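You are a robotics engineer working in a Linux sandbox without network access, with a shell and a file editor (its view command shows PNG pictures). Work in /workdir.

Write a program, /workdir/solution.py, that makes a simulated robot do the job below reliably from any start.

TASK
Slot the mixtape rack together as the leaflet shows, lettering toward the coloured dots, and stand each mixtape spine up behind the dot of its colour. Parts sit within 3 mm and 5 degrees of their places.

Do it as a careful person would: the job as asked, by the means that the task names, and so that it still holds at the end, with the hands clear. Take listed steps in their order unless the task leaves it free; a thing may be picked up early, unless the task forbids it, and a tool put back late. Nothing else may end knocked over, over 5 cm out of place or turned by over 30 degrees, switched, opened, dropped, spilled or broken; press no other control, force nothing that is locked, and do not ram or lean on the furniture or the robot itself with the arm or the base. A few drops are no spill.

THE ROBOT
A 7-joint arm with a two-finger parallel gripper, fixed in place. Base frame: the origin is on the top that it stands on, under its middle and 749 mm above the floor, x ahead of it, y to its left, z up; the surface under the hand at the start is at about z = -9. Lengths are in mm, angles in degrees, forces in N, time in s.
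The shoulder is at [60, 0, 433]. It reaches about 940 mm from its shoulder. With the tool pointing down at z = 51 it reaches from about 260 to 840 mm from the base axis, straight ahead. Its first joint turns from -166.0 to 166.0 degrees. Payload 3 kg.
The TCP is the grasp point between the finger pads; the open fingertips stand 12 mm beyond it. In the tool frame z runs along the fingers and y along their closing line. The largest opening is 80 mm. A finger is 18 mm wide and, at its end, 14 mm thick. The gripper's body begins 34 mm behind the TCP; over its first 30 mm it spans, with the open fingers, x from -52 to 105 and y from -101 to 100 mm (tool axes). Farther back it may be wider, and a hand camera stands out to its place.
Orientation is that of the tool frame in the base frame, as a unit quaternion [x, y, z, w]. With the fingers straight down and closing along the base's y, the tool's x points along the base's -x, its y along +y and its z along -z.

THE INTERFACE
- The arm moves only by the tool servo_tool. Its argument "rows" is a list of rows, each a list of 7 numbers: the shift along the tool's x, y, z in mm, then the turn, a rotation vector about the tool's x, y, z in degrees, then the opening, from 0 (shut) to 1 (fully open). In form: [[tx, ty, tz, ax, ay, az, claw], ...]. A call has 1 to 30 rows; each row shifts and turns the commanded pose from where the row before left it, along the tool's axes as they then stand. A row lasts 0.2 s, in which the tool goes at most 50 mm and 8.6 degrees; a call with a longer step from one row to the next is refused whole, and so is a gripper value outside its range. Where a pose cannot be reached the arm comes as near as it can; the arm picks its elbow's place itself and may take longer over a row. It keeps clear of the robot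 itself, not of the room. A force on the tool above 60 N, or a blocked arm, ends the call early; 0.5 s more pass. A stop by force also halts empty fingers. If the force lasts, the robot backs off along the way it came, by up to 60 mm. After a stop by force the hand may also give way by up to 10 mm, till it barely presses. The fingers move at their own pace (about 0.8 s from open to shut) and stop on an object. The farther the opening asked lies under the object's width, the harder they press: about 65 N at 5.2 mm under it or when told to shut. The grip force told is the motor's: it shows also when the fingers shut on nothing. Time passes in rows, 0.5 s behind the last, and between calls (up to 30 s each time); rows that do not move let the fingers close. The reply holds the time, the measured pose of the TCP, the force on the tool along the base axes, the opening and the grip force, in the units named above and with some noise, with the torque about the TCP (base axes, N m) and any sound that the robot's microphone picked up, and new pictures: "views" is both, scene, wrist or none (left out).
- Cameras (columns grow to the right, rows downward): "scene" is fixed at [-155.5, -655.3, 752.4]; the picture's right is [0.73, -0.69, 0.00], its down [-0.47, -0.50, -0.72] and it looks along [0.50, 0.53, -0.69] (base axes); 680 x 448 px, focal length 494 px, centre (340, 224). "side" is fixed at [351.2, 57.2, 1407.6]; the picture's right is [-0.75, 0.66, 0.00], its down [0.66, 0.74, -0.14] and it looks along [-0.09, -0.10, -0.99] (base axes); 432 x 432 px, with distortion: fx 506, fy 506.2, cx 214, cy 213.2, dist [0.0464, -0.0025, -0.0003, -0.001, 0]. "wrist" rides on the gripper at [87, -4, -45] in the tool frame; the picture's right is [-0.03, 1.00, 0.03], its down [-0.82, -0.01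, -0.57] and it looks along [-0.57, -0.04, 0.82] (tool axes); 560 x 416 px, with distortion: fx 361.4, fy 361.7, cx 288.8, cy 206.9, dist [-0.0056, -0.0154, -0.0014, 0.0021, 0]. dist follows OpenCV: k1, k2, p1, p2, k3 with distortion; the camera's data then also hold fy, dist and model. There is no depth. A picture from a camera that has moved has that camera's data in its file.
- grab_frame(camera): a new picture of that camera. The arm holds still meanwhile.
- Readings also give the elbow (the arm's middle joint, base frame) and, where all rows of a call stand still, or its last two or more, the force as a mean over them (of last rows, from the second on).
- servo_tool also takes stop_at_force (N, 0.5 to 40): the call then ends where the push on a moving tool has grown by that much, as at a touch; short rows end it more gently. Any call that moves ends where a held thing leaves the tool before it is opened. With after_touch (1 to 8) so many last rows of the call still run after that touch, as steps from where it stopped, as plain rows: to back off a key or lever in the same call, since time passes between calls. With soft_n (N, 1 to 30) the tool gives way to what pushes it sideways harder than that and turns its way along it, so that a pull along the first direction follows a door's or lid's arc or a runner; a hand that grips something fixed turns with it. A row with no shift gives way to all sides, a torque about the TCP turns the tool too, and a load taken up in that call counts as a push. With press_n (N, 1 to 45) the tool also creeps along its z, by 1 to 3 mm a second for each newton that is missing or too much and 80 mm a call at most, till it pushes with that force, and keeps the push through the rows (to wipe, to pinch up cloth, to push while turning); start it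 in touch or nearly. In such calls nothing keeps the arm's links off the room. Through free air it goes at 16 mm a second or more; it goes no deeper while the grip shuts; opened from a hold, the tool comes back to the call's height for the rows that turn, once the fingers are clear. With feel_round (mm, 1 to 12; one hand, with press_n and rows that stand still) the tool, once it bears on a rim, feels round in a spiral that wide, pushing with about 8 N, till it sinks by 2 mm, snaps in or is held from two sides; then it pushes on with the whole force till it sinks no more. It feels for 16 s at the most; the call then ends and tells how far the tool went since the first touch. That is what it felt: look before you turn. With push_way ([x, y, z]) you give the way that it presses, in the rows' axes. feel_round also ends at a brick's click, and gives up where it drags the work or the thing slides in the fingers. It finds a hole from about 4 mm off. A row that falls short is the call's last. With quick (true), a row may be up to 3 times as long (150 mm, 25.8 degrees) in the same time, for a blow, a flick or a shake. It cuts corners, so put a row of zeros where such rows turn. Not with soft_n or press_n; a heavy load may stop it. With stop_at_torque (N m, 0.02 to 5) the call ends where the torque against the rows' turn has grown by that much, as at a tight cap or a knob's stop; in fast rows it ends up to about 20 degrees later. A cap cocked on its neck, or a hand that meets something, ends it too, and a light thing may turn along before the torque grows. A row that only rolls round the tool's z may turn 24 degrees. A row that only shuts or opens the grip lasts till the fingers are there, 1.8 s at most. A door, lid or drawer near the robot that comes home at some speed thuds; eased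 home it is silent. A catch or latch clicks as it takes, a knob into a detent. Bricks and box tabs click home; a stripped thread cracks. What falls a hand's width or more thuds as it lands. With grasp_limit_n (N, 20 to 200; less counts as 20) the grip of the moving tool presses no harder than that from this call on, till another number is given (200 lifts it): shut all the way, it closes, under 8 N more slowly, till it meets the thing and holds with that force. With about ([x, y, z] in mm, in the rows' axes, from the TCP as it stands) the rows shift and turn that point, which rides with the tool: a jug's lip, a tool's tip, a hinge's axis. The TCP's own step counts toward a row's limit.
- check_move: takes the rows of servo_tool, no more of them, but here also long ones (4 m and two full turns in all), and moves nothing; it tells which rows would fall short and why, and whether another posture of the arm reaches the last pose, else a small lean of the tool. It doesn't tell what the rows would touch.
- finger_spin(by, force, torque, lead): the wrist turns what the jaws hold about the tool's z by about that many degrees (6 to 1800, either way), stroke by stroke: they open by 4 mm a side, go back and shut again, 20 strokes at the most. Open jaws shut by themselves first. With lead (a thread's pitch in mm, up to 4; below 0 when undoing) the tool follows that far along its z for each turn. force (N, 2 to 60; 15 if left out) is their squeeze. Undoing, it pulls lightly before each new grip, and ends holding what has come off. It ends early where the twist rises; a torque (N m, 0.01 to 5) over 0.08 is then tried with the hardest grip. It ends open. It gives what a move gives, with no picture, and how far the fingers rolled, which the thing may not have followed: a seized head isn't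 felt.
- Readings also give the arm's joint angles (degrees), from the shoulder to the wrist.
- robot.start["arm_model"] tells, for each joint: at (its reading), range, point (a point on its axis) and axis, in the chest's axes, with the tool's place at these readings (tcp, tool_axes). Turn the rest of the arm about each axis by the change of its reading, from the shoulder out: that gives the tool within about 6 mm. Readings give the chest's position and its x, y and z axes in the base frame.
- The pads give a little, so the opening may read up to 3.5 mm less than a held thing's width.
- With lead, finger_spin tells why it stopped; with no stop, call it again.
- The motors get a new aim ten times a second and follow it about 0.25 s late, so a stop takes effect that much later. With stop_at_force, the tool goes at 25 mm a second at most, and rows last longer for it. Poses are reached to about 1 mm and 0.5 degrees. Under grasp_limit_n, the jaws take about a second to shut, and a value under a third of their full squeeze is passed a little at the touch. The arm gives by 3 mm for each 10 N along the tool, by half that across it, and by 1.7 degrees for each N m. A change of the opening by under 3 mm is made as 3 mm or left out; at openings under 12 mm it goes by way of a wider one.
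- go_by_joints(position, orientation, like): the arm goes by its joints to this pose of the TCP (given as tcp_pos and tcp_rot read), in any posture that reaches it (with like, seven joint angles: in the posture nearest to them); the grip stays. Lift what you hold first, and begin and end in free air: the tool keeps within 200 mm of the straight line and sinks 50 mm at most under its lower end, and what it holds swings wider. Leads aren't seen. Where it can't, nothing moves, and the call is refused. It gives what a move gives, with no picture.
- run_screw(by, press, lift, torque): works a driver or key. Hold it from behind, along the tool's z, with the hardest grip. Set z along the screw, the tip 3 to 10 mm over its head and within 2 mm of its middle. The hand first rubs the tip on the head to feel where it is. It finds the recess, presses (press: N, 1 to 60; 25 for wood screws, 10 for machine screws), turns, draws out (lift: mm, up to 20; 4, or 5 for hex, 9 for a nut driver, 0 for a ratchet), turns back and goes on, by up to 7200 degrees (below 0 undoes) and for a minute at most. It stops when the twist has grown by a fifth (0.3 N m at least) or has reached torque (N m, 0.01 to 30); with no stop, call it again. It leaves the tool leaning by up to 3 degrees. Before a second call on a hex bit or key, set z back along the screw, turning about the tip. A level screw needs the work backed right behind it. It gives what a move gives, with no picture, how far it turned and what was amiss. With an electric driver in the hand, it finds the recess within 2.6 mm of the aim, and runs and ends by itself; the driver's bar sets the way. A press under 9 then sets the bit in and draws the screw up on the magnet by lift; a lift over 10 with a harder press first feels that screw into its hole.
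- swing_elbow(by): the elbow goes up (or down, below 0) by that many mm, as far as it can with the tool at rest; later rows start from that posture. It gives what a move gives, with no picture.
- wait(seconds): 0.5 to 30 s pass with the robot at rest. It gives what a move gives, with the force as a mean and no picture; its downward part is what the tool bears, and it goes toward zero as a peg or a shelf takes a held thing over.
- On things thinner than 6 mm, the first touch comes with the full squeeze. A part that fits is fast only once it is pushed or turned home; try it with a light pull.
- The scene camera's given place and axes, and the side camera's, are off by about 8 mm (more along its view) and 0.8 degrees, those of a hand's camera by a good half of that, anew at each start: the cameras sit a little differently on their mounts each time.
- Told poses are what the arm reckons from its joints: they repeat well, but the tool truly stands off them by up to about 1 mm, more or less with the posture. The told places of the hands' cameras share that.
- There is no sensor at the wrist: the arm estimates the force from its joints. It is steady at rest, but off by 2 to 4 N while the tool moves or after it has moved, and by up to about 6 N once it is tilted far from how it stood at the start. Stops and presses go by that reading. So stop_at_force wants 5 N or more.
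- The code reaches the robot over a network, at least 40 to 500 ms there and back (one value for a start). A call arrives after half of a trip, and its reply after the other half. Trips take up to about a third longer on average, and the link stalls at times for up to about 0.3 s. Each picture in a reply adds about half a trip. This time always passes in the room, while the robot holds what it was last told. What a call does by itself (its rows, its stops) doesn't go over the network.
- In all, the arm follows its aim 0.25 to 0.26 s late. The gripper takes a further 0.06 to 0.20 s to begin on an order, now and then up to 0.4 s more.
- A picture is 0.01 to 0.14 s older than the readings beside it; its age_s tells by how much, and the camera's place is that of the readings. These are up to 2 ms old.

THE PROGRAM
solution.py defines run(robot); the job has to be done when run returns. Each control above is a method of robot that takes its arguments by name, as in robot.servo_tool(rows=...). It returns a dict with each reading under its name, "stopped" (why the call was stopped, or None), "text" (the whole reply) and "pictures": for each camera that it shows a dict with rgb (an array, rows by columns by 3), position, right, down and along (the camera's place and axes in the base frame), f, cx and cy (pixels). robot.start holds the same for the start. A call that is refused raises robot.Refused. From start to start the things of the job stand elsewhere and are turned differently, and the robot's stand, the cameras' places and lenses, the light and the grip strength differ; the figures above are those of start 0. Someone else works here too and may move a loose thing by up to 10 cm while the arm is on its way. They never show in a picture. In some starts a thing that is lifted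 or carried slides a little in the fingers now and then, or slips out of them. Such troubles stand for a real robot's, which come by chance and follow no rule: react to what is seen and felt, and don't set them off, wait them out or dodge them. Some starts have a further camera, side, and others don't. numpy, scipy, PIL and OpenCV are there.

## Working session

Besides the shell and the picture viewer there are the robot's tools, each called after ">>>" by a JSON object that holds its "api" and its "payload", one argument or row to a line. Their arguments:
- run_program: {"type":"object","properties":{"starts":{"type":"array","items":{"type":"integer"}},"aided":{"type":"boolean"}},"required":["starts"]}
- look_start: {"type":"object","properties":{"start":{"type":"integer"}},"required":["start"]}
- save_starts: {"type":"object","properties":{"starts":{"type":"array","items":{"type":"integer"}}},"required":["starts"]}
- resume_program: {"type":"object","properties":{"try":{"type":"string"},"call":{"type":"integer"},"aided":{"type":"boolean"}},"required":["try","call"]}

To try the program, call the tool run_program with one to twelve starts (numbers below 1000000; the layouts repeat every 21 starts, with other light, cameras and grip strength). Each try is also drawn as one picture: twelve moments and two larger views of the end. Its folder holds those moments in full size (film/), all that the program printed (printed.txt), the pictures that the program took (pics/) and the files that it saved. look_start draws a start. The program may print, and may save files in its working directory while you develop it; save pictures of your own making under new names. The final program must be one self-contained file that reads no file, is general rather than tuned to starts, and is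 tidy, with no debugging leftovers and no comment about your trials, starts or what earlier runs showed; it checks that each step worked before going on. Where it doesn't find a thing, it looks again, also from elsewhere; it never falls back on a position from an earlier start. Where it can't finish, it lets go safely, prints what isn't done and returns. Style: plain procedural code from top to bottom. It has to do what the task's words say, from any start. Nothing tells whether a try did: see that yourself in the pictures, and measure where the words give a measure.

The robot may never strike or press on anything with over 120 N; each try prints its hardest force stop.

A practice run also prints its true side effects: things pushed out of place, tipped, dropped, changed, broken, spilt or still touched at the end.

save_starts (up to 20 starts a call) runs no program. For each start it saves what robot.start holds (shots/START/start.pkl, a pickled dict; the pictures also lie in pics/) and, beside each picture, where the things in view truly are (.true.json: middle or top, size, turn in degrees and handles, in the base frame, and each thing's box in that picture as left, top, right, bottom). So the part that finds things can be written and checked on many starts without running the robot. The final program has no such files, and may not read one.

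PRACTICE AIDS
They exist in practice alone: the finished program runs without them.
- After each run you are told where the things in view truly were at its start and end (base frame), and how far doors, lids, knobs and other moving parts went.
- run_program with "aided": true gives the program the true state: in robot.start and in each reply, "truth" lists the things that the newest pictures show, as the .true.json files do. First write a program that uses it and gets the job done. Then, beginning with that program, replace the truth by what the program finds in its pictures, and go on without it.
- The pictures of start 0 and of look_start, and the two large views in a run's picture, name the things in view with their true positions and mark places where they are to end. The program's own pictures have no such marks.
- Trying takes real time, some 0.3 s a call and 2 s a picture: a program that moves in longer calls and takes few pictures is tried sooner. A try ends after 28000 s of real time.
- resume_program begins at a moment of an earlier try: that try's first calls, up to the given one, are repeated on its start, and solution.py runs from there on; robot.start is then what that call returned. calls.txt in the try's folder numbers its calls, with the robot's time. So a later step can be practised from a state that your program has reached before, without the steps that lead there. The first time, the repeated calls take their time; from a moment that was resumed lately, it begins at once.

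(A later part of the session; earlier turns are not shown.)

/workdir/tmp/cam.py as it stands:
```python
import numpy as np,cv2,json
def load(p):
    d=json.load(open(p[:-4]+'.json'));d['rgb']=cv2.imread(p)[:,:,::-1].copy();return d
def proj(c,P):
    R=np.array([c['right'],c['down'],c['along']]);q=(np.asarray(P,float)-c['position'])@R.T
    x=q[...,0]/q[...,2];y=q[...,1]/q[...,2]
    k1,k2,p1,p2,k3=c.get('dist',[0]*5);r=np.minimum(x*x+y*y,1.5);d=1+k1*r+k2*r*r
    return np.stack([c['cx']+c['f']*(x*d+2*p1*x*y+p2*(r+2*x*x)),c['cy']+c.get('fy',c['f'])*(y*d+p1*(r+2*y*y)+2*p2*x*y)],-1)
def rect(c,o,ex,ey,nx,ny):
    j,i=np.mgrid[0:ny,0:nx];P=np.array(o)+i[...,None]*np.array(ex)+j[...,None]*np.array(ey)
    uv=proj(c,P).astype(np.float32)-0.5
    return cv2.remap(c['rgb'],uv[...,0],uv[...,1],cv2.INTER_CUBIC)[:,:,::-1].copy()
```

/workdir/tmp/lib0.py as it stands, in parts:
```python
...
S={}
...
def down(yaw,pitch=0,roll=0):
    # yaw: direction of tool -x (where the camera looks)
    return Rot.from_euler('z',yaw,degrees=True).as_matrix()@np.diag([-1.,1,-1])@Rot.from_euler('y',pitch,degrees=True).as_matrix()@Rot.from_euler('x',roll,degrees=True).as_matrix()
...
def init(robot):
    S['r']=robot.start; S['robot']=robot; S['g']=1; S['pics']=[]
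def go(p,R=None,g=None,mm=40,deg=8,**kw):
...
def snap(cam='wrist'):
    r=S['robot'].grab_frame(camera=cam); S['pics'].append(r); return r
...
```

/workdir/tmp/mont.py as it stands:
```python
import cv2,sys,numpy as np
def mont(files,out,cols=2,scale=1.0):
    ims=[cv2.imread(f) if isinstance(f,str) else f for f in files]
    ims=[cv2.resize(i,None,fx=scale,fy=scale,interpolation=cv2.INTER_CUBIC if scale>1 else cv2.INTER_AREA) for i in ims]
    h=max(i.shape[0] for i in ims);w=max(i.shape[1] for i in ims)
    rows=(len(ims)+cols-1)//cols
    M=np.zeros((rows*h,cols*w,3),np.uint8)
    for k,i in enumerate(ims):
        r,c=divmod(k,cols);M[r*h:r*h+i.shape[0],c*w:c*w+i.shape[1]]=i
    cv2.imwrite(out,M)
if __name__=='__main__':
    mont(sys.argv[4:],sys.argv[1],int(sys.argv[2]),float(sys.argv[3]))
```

```bash
cd /workdir; head -36 runs/006_start21/printed.txt | cut -c1-110
```

```text
go [ 330 -100  250] err [ 0.1  0.5 -0.1] [0.   0.   0.11] [14.2, -31.0, -47.0, 173.8, -40.5, 35.5, 6.3] F [-0.
still 3.9 [330.2, -99.7, 250.0] [-0.001, 1.0, 0.0, 0.0] [-0.3, 1.5, 1.4] [-0.19, -0.09, -0.06] [14.2, -31.0, -
still 4.8 [330.2, -99.7, 250.0] [-0.001, 1.0, 0.0, 0.0] [-0.3, 1.4, 1.3] [-0.19, -0.08, -0.07] [14.2, -31.0, -
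still 5.8 [330.2, -99.7, 250.0] [-0.001, 1.0, 0.0, 0.0] [0.0, 1.4, 1.3] [-0.17, -0.04, -0.06] [14.2, -31.0, -4
y+.25 6.8 [330.2, -99.7, 250.0] [-0.001, 1.0, 0.0, 0.0] [-0.2, 1.1, 1.1] [-0.15, -0.08, -0.05] [14.2, -31.0, -
y+.25 7.7 [330.2, -99.7, 250.0] [-0.001, 1.0, 0.0, 0.0] [-0.4, 1.4, 1.3] [-0.17, -0.09, -0.07] [14.2, -31.0, -
y+.25 8.7 [330.2, -99.7, 250.0] [-0.001, 1.0, 0.0, 0.0] [-0.2, 1.2, 1.2] [-0.17, -0.05, -0.07] [14.2, -31.0, -
y+.25 9.7 [330.4, -99.0, 250.0] [-0.001, 1.0, 0.0, 0.0] [-0.7, 0.8, 0.7] [-0.13, -0.14, -0.04] [14.3, -30.8, -
y+.25 10.6 [330.4, -99.0, 250.0] [-0.001, 1.0, 0.0, 0.0] [-0.7, 1.0, 0.8] [-0.15, -0.13, -0.03] [14.3, -30.8, 
y+.25 11.6 [330.4, -99.0, 250.0] [-0.001, 1.0, 0.0, 0.0] [-0.6, 1.1, 0.9] [-0.16, -0.13, -0.02] [14.3, -30.8, 
y+.25 12.5 [330.4, -99.0, 250.0] [-0.001, 1.0, 0.0, 0.0] [-0.4, 1.0, 0.7] [-0.15, -0.12, -0.02] [14.3, -30.8, 
y+.25 13.5 [329.8, -98.4, 249.9] [0.0, 1.0, 0.0, 0.0] [-0.4, 0.6, 0.4] [-0.04, -0.07, -0.01] [14.2, -31.0, -46
y-.25 14.5 [329.8, -98.4, 249.8] [-0.001, 1.0, 0.0, 0.0] [-0.3, 0.8, 0.3] [-0.04, -0.07, 0.01] [14.2, -31.0, -
y-.25 15.5 [329.8, -98.4, 249.8] [-0.001, 1.0, 0.0, 0.0] [-0.5, 0.7, 0.4] [-0.04, -0.09, -0.01] [14.2, -31.0, 
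y-.25 16.5 [330.5, -99.1, 249.7] [-0.001, 1.0, 0.0, 0.0] [-0.7, 0.7, 0.8] [-0.03, -0.15, 0.08] [14.3, -30.8, -
y-.25 17.4 [330.5, -99.1, 249.7] [-0.001, 1.0, 0.0, 0.0] [-0.7, 0.8, 1.0] [-0.07, -0.14, 0.08] [14.3, -30.8, -
y-.25 18.4 [330.5, -99.1, 249.7] [-0.001, 1.0, 0.0, 0.0] [-0.9, 0.8, 0.8] [-0.05, -0.17, 0.08] [14.3, -30.8, -
y-.25 19.4 [330.5, -99.1, 249.7] [-0.001, 1.0, 0.0, 0.0] [-0.8, 0.8, 1.0] [-0.04, -0.15, 0.07] [14.3, -30.8, -
y-.25 20.4 [329.8, -99.8, 249.9] [0.0, 1.0, 0.0, 0.0] [-0.9, 0.7, 0.6] [-0.13, -0.11, 0.03] [14.1, -30.9, -46.
y-.25 21.4 [329.8, -99.8, 249.9] [-0.001, 1.0, 0.0, 0.0] [-0.9, 0.5, 0.6] [-0.12, -0.1, 0.03] [14.1, -30.9, -4
z+10 22.4 [330.2, -100.0, 240.2] [-0.001, 1.0, 0.0, 0.0] [-0.2, 0.7, 0.4] [-0.19, -0.04, 0.14] [15.9, -28.4, -
z+10 23.3 [330.3, -100.2, 229.9] [-0.001, 1.0, 0.0, 0.0] [-0.5, 0.1, 1.6] [-0.17, -0.04, 0.16] [17.0, -24.9, -
z+10 24.3 [330.2, -100.1, 220.2] [-0.001, 1.0, 0.0, 0.0] [-1.3, 1.2, 0.2] [-0.16, -0.3, 0.18] [18.2, -21.6, -5
z+10 25.3 [330.5, -99.9, 210.1] [0.0, 1.0, 0.0, 0.0] [-1.1, 0.4, 0.1] [-0.09, -0.13, 0.09] [19.8, -18.0, -53.2
z-10 27.2 [330.2, -100.0, 220.3] [0.0, 1.0, 0.0, 0.0] [-0.7, -0.2, -1.2] [-0.12, -0.34, 0.03] [17.9, -21.6, -5
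z-10 28.9 [330.2, -99.9, 229.8] [0.0, 1.0, 0.0, 0.0] [-0.4, -0.8, 0.0] [-0.05, -0.22, -0.06] [17.8, -25.4, -51
z-10 30.7 [329.8, -100.2, 240.1] [-0.001, 1.0, 0.0, 0.0] [-0.9, -0.1, 0.2] [0.01, -0.09, 0.09] [16.5, -28.7, -
z-10 32.5 [330.1, -100.1, 250.2] [0.0, 1.0, 0.0, 0.0] [-0.5, 0.1, 0.9] [-0.05, -0.07, 0.06] [15.7, -31.7, -48.
rz 33.5 [330.1, -100.0, 250.0] [0.004, 1.0, 0.0, 0.0] [-0.5, -0.5, 1.1] [0.02, 0.04, 0.1] [15.6, -31.6, -48.7,
rz 34.4 [330.1, -100.0, 250.0] [0.004, 1.0, 0.0, 0.0] [-0.1, -0.3, 0.9] [-0.01, 0.07, 0.11] [15.6, -31.6, -48.
rz 35.3 [330.1, -100.0, 250.1] [0.004, 1.0, 0.0, 0.0] [-0.3, -0.2, 0.8] [-0.03, 0.04, 0.11] [15.6, -31.6, -48.
rz 36.3 [330.1, -100.0, 250.0] [0.008, 1.0, 0.0, 0.0] [0.0, 0.0, 1.2] [-0.04, 0.08, 0.01] [15.5, -31.5, -48.6,
still 39.1 [330.1, -100.0, 250.0] [0.008, 1.0, 0.0, 0.0] [-0.1, -0.1, 1.4] [-0.02, 0.05, 0.0] [15.5, -31.5, -4
still 41.9 [330.1, -100.0, 250.0] [0.008, 1.0, 0.0, 0.0] [0.0, 0.0, 1.3] [-0.05, 0.07, 0.0] [15.5, -31.5, -48.
 43.6 [330.1, -100.0, 250.0] [0.008, 1.0, 0.0, 0.0] [-0.2, 0.2, 1.2] [-0.07, 0.07, 0.01] [15.5, -31.5, -48.6, 
[179, -73, 30] 83 {'stopped': None, 'text': "would fall short: row 1, 2 (row 1: the arm would meet the robot's
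```

```bash
cd /workdir; tail -10 runs/006_start21/printed.txt | sed "s/'would fall short': .*//; s/'truth.*//" | cut -c1-330; python3 - <<'E'
import pickle,os,numpy as np
for s in (0,2,4,13):
    st=pickle.load(open(f'shots/{s}/start.pkl','rb'));print(st['arm_model']['at'],st['arm_model']['tcp'],st['tcp_pos'],st['chest position'])
E
```

```text
[179, -73, 30] 83 {'stopped': None, 'text': "would fall short: row 1, 2 (row 1: the arm would meet the robot's body; short by 149.0 mm and 78.0 degrees; no clear posture reaches the last pose from here)", 
[179, -73, 30] -97 {'stopped': None, 'text': "would fall short: row 1, 2 (row 1: the arm would meet the robot's body; short by 149.0 mm and 89.0 degrees; no clear posture reaches the last pose from here)", 
[165, -190, 30] 83 {'stopped': None, 'text': "would fall short: row 1, 2 (row 1: the arm would meet the robot's body; short by 176.0 mm and 76.0 degrees; another posture of the arm reaches the last pose)", 
[160, -230, 30] 83 {'stopped': None, 'text': "would fall short: row 1, 2 (row 1: the arm would meet the robot's body; short by 196.0 mm and 75.0 degrees; another posture of the arm reaches the last pose)", 
[160, -230, 30] -97 {'stopped': None, 'text': "would fall short: row 1, 2 (row 1: the arm would meet the robot's body; short by 196.0 mm and 86.0 degrees; another posture of the arm reaches the last pose)", 
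[100, -210, 30] 0 {'stopped': None, 'text': "would fall short: row 1, 2 (row 1: the arm would meet the robot's body; short by 242.0 mm and 1.0 degrees; no clear posture reaches the last pose from here; it does with the tool turned by [21.0, 21.0, 0.0] degrees about the base axes)", 
[245, -90, 70] 80 {'stopped': None, 'text': "would fall short: row 1, 2 (row 1: the arm would meet the robot's body; short by 86.0 mm and 70.0 degrees; another posture of the arm reaches the last pose)", 
[60, -230, 30] 0 {'stopped': None, 'text': "would fall short: row 1, 2 (row 1: the arm would meet the robot's body; short by 286.0 mm and 1.0 degrees; no clear posture reaches the last pose from here; it does with the tool turned by [11.0, 11.0, 0.0] degrees about the base axes)", 
[60, -260, 30] 0 {'stopped': None, 'text': "would fall short: row 1, 2 (row 1: the arm would meet the robot's body; short by 298.0 mm and 1.0 degrees; another posture of the arm reaches the last pose)", 
[60, -280, 30] 0 {'stopped': None, 'text': "would fall short: row 1, 2 (row 1: the arm would meet the robot's body; short by 306.0 mm and 1.0 degrees; another posture of the arm reaches the last pose)", 
[13.99, -11.88, -30.49, 149.11, -9.06, 41.58, -9.15] [470.6, -116.5, -116.7] [470.7, -116.3, 316.4] [-0.0, -0.0, 432.9]
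[-88.95, 8.43, -0.86, 129.7, 0.19, 41.89, -89.96] [61.8, -533.6, -137.4] [61.8, -533.7, 295.4] [0.2, 0.0, 432.8]
[-56.69, -0.42, 0.11, 146.78, -0.01, 33.6, -56.59] [307.7, -375.4, -164.3] [307.6, -375.3, 268.5] [-0.1, -0.2, 433.1]
[54.63, 2.76, 1.29, 138.12, -0.06, 39.14, 56.09] [335.6, 407.4, -141.2] [335.5, 407.5, 291.9] [-0.1, 0.0, 433.1]
```

```bash
cd /workdir; cat > tmp/ba.py <<'E'
import sys,glob;sys.path.insert(0,'tmp')
from cam import *
from scipy.spatial.transform import Rotation as Rot
from scipy.optimize import least_squares
def corr(c,x):
    R=np.array([c['right'],c['down'],c['along']]);d=dict(c)
    d['position']=np.array(c['position'])+R.T@x[:3]
    R=Rot.from_rotvec(np.radians(x[3:6])).as_matrix().T@R
    d['right'],d['down'],d['along']=R
    if len(x)>6: d['f']=c['f']*(1+x[6]/100);d['fy']=c['fy']*(1+x[6]/100)
    return d
def rays(c,uv):
    K=np.array([[c['f'],0,c['cx']],[0,c['fy'],c['cy']],[0,0,1]])
    n=cv2.undistortPoints(np.array(uv,float).reshape(-1,1,2),K,np.array(c['dist'],float)).reshape(-1,2)
    d=np.c_[n,np.ones(len(n))]@np.array([c['right'],c['down'],c['along']]);return d/np.linalg.norm(d,axis=1)[:,None]
def tri(a,b,ua,ub):
    da,db=rays(a,ua),rays(b,ub);w=np.array(b['position'])-a['position'];n=np.cross(da,db);nn=(n*n).sum(1)
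    ta=(np.cross(w,db)*n).sum(1)/nn;tb=(np.cross(w,da)*n).sum(1)/nn
    return a['position']+da*ta[:,None],(n@w)/np.sqrt(nn)/np.sqrt(ta**2+tb**2)*a['f'],ta,tb
def calib(C,nf=6):
    s=cv2.SIFT_create(3000,contrastThreshold=0.015);F=[s.detectAndCompute(cv2.cvtColor(c['rgb'],cv2.COLOR_RGB2GRAY),None) for c in C];M=[]
    for i in range(len(C)):
        for j in range(i):
            m=[a for a,b in cv2.BFMatcher().knnMatch(F[i][1],F[j][1],k=2) if a.distance<0.7*b.distance]
            if not m: continue
            ua=np.array([F[i][0][a.queryIdx].pt for a in m])+.25;ub=np.array([F[j][0][a.trainIdx].pt for a in m])+.25
            P,e,ta,tb=tri(C[i],C[j],ua,ub);k=(abs(e)<6)&(ta>100)&(tb>100)&(np.linalg.norm(ua-ub,axis=1)>3)
            if k.sum()>5:M.append((i,j,ua[k],ub[k]))
    f=lambda x:np.concatenate([tri(corr(C[i],x),corr(C[j],x),a,b)[1] for i,j,a,b in M]+[x[:3]/10,x[3:]/2])
    r=least_squares(f,np.zeros(nf),loss='cauchy',f_scale=0.5)
    print([(i,j,len(a)) for i,j,a,b in M]);print(r.x.round(2),np.median(abs(r.fun)),np.median(abs(f(np.zeros(nf)))))
    return r.x
if __name__=='__main__':
    C=[load(p) for p in sorted(glob.glob(sys.argv[1]+'/pics/*wrist.png'))]
    calib(C,7);np.save(sys.argv[1]+'/he.npy',calib(C))
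E
python3 tmp/ba.py runs/004_start1
python3 - <<'E'
import sys;sys.path.insert(0,'tmp')
from ba import *;from mont import mont
x=np.load('runs/004_start1/he.npy');L=lambda n:corr(load(f'runs/004_start1/pics/{n:03d}_wrist.png'),x)
a=np.radians(-6);u=np.array([np.cos(a),np.sin(a),0]);v=np.array([-u[1],u[0],0]);z=np.array([0,0,1.]);o=np.array([278,-312,0.])
K=np.array([u,v,z])
def T(n1,p1,n2,p2,name=''):
    P,e,_,_=tri(L(n1),L(n2),[np.array(p1)/1.5],[np.array(p2)/1.5]);print(name,(K@(P[0]-o)).round(1),e.round(1))
T(14,(713,200),17,(1533-840,78),'corner')
T(14,(713,200),24,(1028-840,749-624),'corner')
T(14,(688,442),27,(131,117),'corner')
T(14,(127,155),31,(1443-840,208),'corner')
T(14,(654,207),24,(947-840,757-624),'red')
T(14,(190,172),31,(1494-840,222),'white')
T(14,(547,199),36,(234,744-624),'yellow')
T(14,(481,195),36,(250,852-624),'green')
T(17,(1466-840,223),27,(594,113),'slot front outer')
T(17,(1436-840,421),27,(302,88),'slot back outer')
T(17,(1205-840,188),36,(324,690-624),'rib top')
T(17,(1231-840,435),36,(584,708-624),'rib top')
T(24,(1100-840,737-624),27,(694,383),'div')
T(24,(1084-840,1099-624),27,(148,346),'div')
T(24,(1098-840,792-624),27,(611,378),'div notch')
T(24,(1086-840,1047-624),27,(230,352),'div notch')
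T(24,(1100-840,768-624),27,(648,380),'div notch')
E
```

```text
[(1, 0, 128), (2, 0, 119), (2, 1, 186), (3, 0, 110), (3, 1, 79), (3, 2, 54), (4, 0, 67), (4, 1, 35), (4, 2, 104), (4, 3, 130), (7, 5, 16), (7, 6, 16), (8, 0, 26), (8, 2, 23), (8, 3, 30), (8, 4, 52), (8, 6, 7), (9, 5, 7), (11, 5, 9), (12, 5, 27), (12, 7, 10), (13, 5, 11), (13, 6, 6), (13, 7, 6), (13, 12, 12), (14, 13, 9), (15, 5, 9)]
[ 0.   -2.61 -4.87 -0.93  0.39  0.46  0.32] 0.4555750641091563 1.3302822269688603
[(1, 0, 128), (2, 0, 119), (2, 1, 186), (3, 0, 110), (3, 1, 79), (3, 2, 54), (4, 0, 67), (4, 1, 35), (4, 2, 104), (4, 3, 130), (7, 5, 16), (7, 6, 16), (8, 0, 26), (8, 2, 23), (8, 3, 30), (8, 4, 52), (8, 6, 7), (9, 5, 7), (11, 5, 9), (12, 5, 27), (12, 7, 10), (13, 5, 11), (13, 6, 6), (13, 7, 6), (13, 12, 12), (14, 13, 9), (15, 5, 9)]
[-0.04 -2.39 -4.23 -0.91  0.39  0.46] 0.4526831652924402 1.332560443775907
corner [-74.2 168.2  32.3] [1.3]
corner [-76.1 174.9  20.3] [0.2]
corner [ 79.5 181.9  10.9] [-0.4]
corner [ -74.  -178.5   22. ] [0.2]
red [-69.1 138.7  20.7] [0.2]
white [ -67.4 -142.3   21.8] [0.3]
yellow [-68.9  72.1  21.5] [0.9]
green [-68.2  31.6  21.2] [1.5]
slot front outer [-35.  162.5  21.2] [-1.1]
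slot back outer [ 32.9 165.   19.2] [-2.3]
rib top [-38.   79.7   0.9] [10.6]
rib top [37.6 95.  30.6] [1.1]
div [-75.3 218.1  57.3] [-1.9]
div [ 74.2 219.3  58.3] [-2.8]
div notch [-53.5 218.4  57.7] [-0.5]
div notch [ 51.9 219.   58.3] [-2.2]
div notch [-63.1 218.6  57.2] [-1.4]
```

```bash
cd /workdir; cat tmp/lib0.py > solution.py; cat >> solution.py <<'E'
def gj(p,R,like=None):
    try:
        kw={} if like is None else dict(like=like)
        S['r']=S['robot'].go_by_joints(position=[float(x) for x in p],orientation=[float(x) for x in Rot.from_matrix(R).as_quat()],**kw)
        print('gj',np.round(p),S['r']['tcp_pos'],S['r']['joint angles'],S['r']['time_s'])
    except S['robot'].Refused as e: print('refused',e)
def grip(g):
    S['g']=g;S['r']=S['robot'].servo_tool(rows=[[0,0,0,0,0,0,g]]*2);print('grip',S['r']['gripper_width'],S['r']['gripper_force'],S['r']['force'])
def run(robot):
    init(robot)
    c=robot.start['pictures']['scene'];C=np.array(c['position']);r,d,a=(np.array(c[k]) for k in ('right','down','along'))
    R1=Rot.from_matrix(np.array([-r,a,d]).T).as_matrix()
    R2=R1@Rot.from_euler('z',90,degrees=True).as_matrix()
    like=[-90,0,0,110,0,60,0]
    go([450,-100,450],down(0))
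    gj(C+a*330+d*120,R1,like);snap('scene')
    grip(0.3)
    go(C+a*330+d*120,R2);snap('scene')
    go(C+a*200+d*45,R2@Rot.from_euler('x',0,degrees=True).as_matrix());snap('scene')
    go(C+a*330+d*120,R2)
    gj([354,155,250],down(-11),[20,0,0,150,0,30,20])
    go([346,111,100]);snap();go([346,111,50],mm=10);snap();grip(0);snap();go([346,111,100],mm=10);snap();go([400,111,400]);snap()
    gj(C+a*330,R1,like);go(C+a*200-d*25,R1);snap('scene');go(C+a*330,R1)
    gj([400,111,400],down(-11),[20,0,0,150,0,30,20])
    go([346,111,100]);snap();go([346,111,50],mm=10,stop_at_force=10);grip(0.3);go([346,111,200])
    go([428,-128,200],down(79));go([428,-128,120]);snap();go([428,-128,85],mm=10);snap();grip(0);snap();go([428,-128,150],mm=10);snap();go([428,-128,450]);snap()
    gj(C+a*350,R1,like);go(C+a*290-d*25,R1);snap('scene');snap()
    pickle.dump([ {k:v for k,v in x.items() if k!='pictures'} for x in S['pics']],open('log.pkl','wb'))
    print('.'*3000)
E
```

```text
(no output)
```

>>> {"api": "run_program", "payload": {
  "starts": [0],
  "aided": true
}}

```text
start 0: the program ran to its end; ended at 68 s after 45 calls; force stops 0; side effects: wj rack sign is still touched; picture: runs/007_start0/film.png
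truly, at the start (base frame, mm): rack divider middle [371.0, 243.0, 29.0], turned 169.0 degrees; rack divider middle [363.0, 199.0, 29.0], turned 169.0 degrees; rack divider middle [354.0, 155.0, 29.0], turned 169.0 degrees; rack divider middle [346.0, 111.0, 29.0], turned 169.0 degrees; front rail middle [179.0, -73.0, 17.0], turned 83.0 degrees; rack sign middle [428.0, -128.0, 47.0], turned 79.0 degrees; red mixtape middle [309.0, -476.0, 33.0], turned 169.0 degrees; orange mixtape middle [180.0, -398.0, 33.0], turned 169.0 degrees; yellow mixtape middle [322.0, -406.0, 33.0], turned 169.0 degrees; green mixtape middle [186.0, -362.0, 33.0], turned 169.0 degrees; teal mixtape middle [335.0, -336.0, 33.0], turned 169.0 degrees; blue mixtape middle [174.0, -433.0, 33.0], turned 169.0 degrees; purple mixtape middle [315.0, -441.0, 33.0], turned 169.0 degrees; pink mixtape middle [328.0, -371.0, 33.0], turned 169.0 degrees; white mixtape middle [193.0, -327.0, 33.0], turned 168.0 degrees; mixtape rack leaflet middle [621.0, 20.0, 128.0], turned -98.0 degrees
truly, at the end (base frame, mm): rack divider middle [371.0, 243.0, 29.0], turned 169.0 degrees; rack divider middle [363.0, 199.0, 29.0], turned 169.0 degrees; rack divider middle [354.0, 155.0, 29.0], turned 169.0 degrees; rack divider middle [347.0, 111.0, 29.0], turned 169.0 degrees; front rail middle [179.0, -73.0, 17.0], turned 83.0 degrees; rack sign middle [-17.0, -510.0, 543.0], turned -44.0 degrees; red mixtape middle [309.0, -476.0, 33.0], turned 169.0 degrees; orange mixtape middle [180.0, -397.0, 33.0], turned 169.0 degrees; yellow mixtape middle [322.0, -406.0, 33.0], turned 169.0 degrees; green mixtape middle [186.0, -362.0, 33.0], turned 169.0 degrees; teal mixtape middle [335.0, -336.0, 33.0],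 turned 169.0 degrees; blue mixtape middle [174.0, -433.0, 33.0], turned 169.0 degrees; purple mixtape middle [315.0, -441.0, 33.0], turned 169.0 degrees; pink mixtape middle [328.0, -371.0, 33.0], turned 169.0 degrees; white mixtape middle [193.0, -327.0, 33.0], turned 168.0 degrees
...................................................................................................................................................................................................................................................................................................................................................................................................................................................................................................................................................................................................................................................................................................................................................................................................................................................................................................................................................................................................................................................................................................................................................................................................................................................................................................................................................................................................................................................................................................................................................................................................................................................................................................................................................................................................................................................................................................................................................................................................................................................................................................................................................................................................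................................................................................................................................................................................................................................................................................................................................................................................................
```

```bash
cd /workdir; grep -v '^go\|^\.\.' runs/007_start0/printed.txt | cut -c1-150; ls runs/007_start0/pics/*png | xargs -n1 basename | xargs; python3 tmp/mont.py tmp/a.png 2 1.15 $(ls runs/007_start0/pics/*scene.png | tail -n +2) $(ls runs/007_start0/pics/*wrist.png | sed -n 5p)
```

```text
gj [ -48. -541.  438.] [-48.3, -541.3, 438.0] [-119.9, -10.3, 18.6, 139.1, -56.8, 22.4, -8.7] 6.0
grip 23.6 0.1 [5.6, -1.6, -2.8]
gj [354 155 250] [353.8, 154.9, 249.3] [16.8, -16.0, 13.1, 168.2, 7.4, 27.6, 33.7] 19.6
grip 7.6 64.6 [0.5, 0.5, -0.1]
gj [   9. -481.  525.] [8.6, -480.8, 525.2] [-103.7, -28.9, 11.7, 144.7, -39.4, 35.7, -21.7] 33.7
gj [400 111 400] [399.8, 111.2, 399.8] [17.2, -32.2, 0.8, 154.9, 0.8, 57.2, 28.5] 41.2
grip 24.3 0.0 [1.4, 1.3, 0.4]
grip 5.7 65.6 [0.4, -0.7, 0.1]
gj [  19. -471.  511.] [18.4, -470.4, 511.7] [-105.0, -30.5, 14.0, 147.6, -38.3, 34.3, -20.9] 66.6
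000_scene.png 000_side.png 000_wrist.png 004_scene.png 007_scene.png 009_scene.png 014_wrist.png 016_wrist.png 019_wrist.png 021_wrist.png 023_wrist.png 027_scene.png 032_wrist.png 040_wrist.png 042_wrist.png 044_wrist.png 047_wrist.png 049_wrist.png 053_scene.png 054_wrist.png
```

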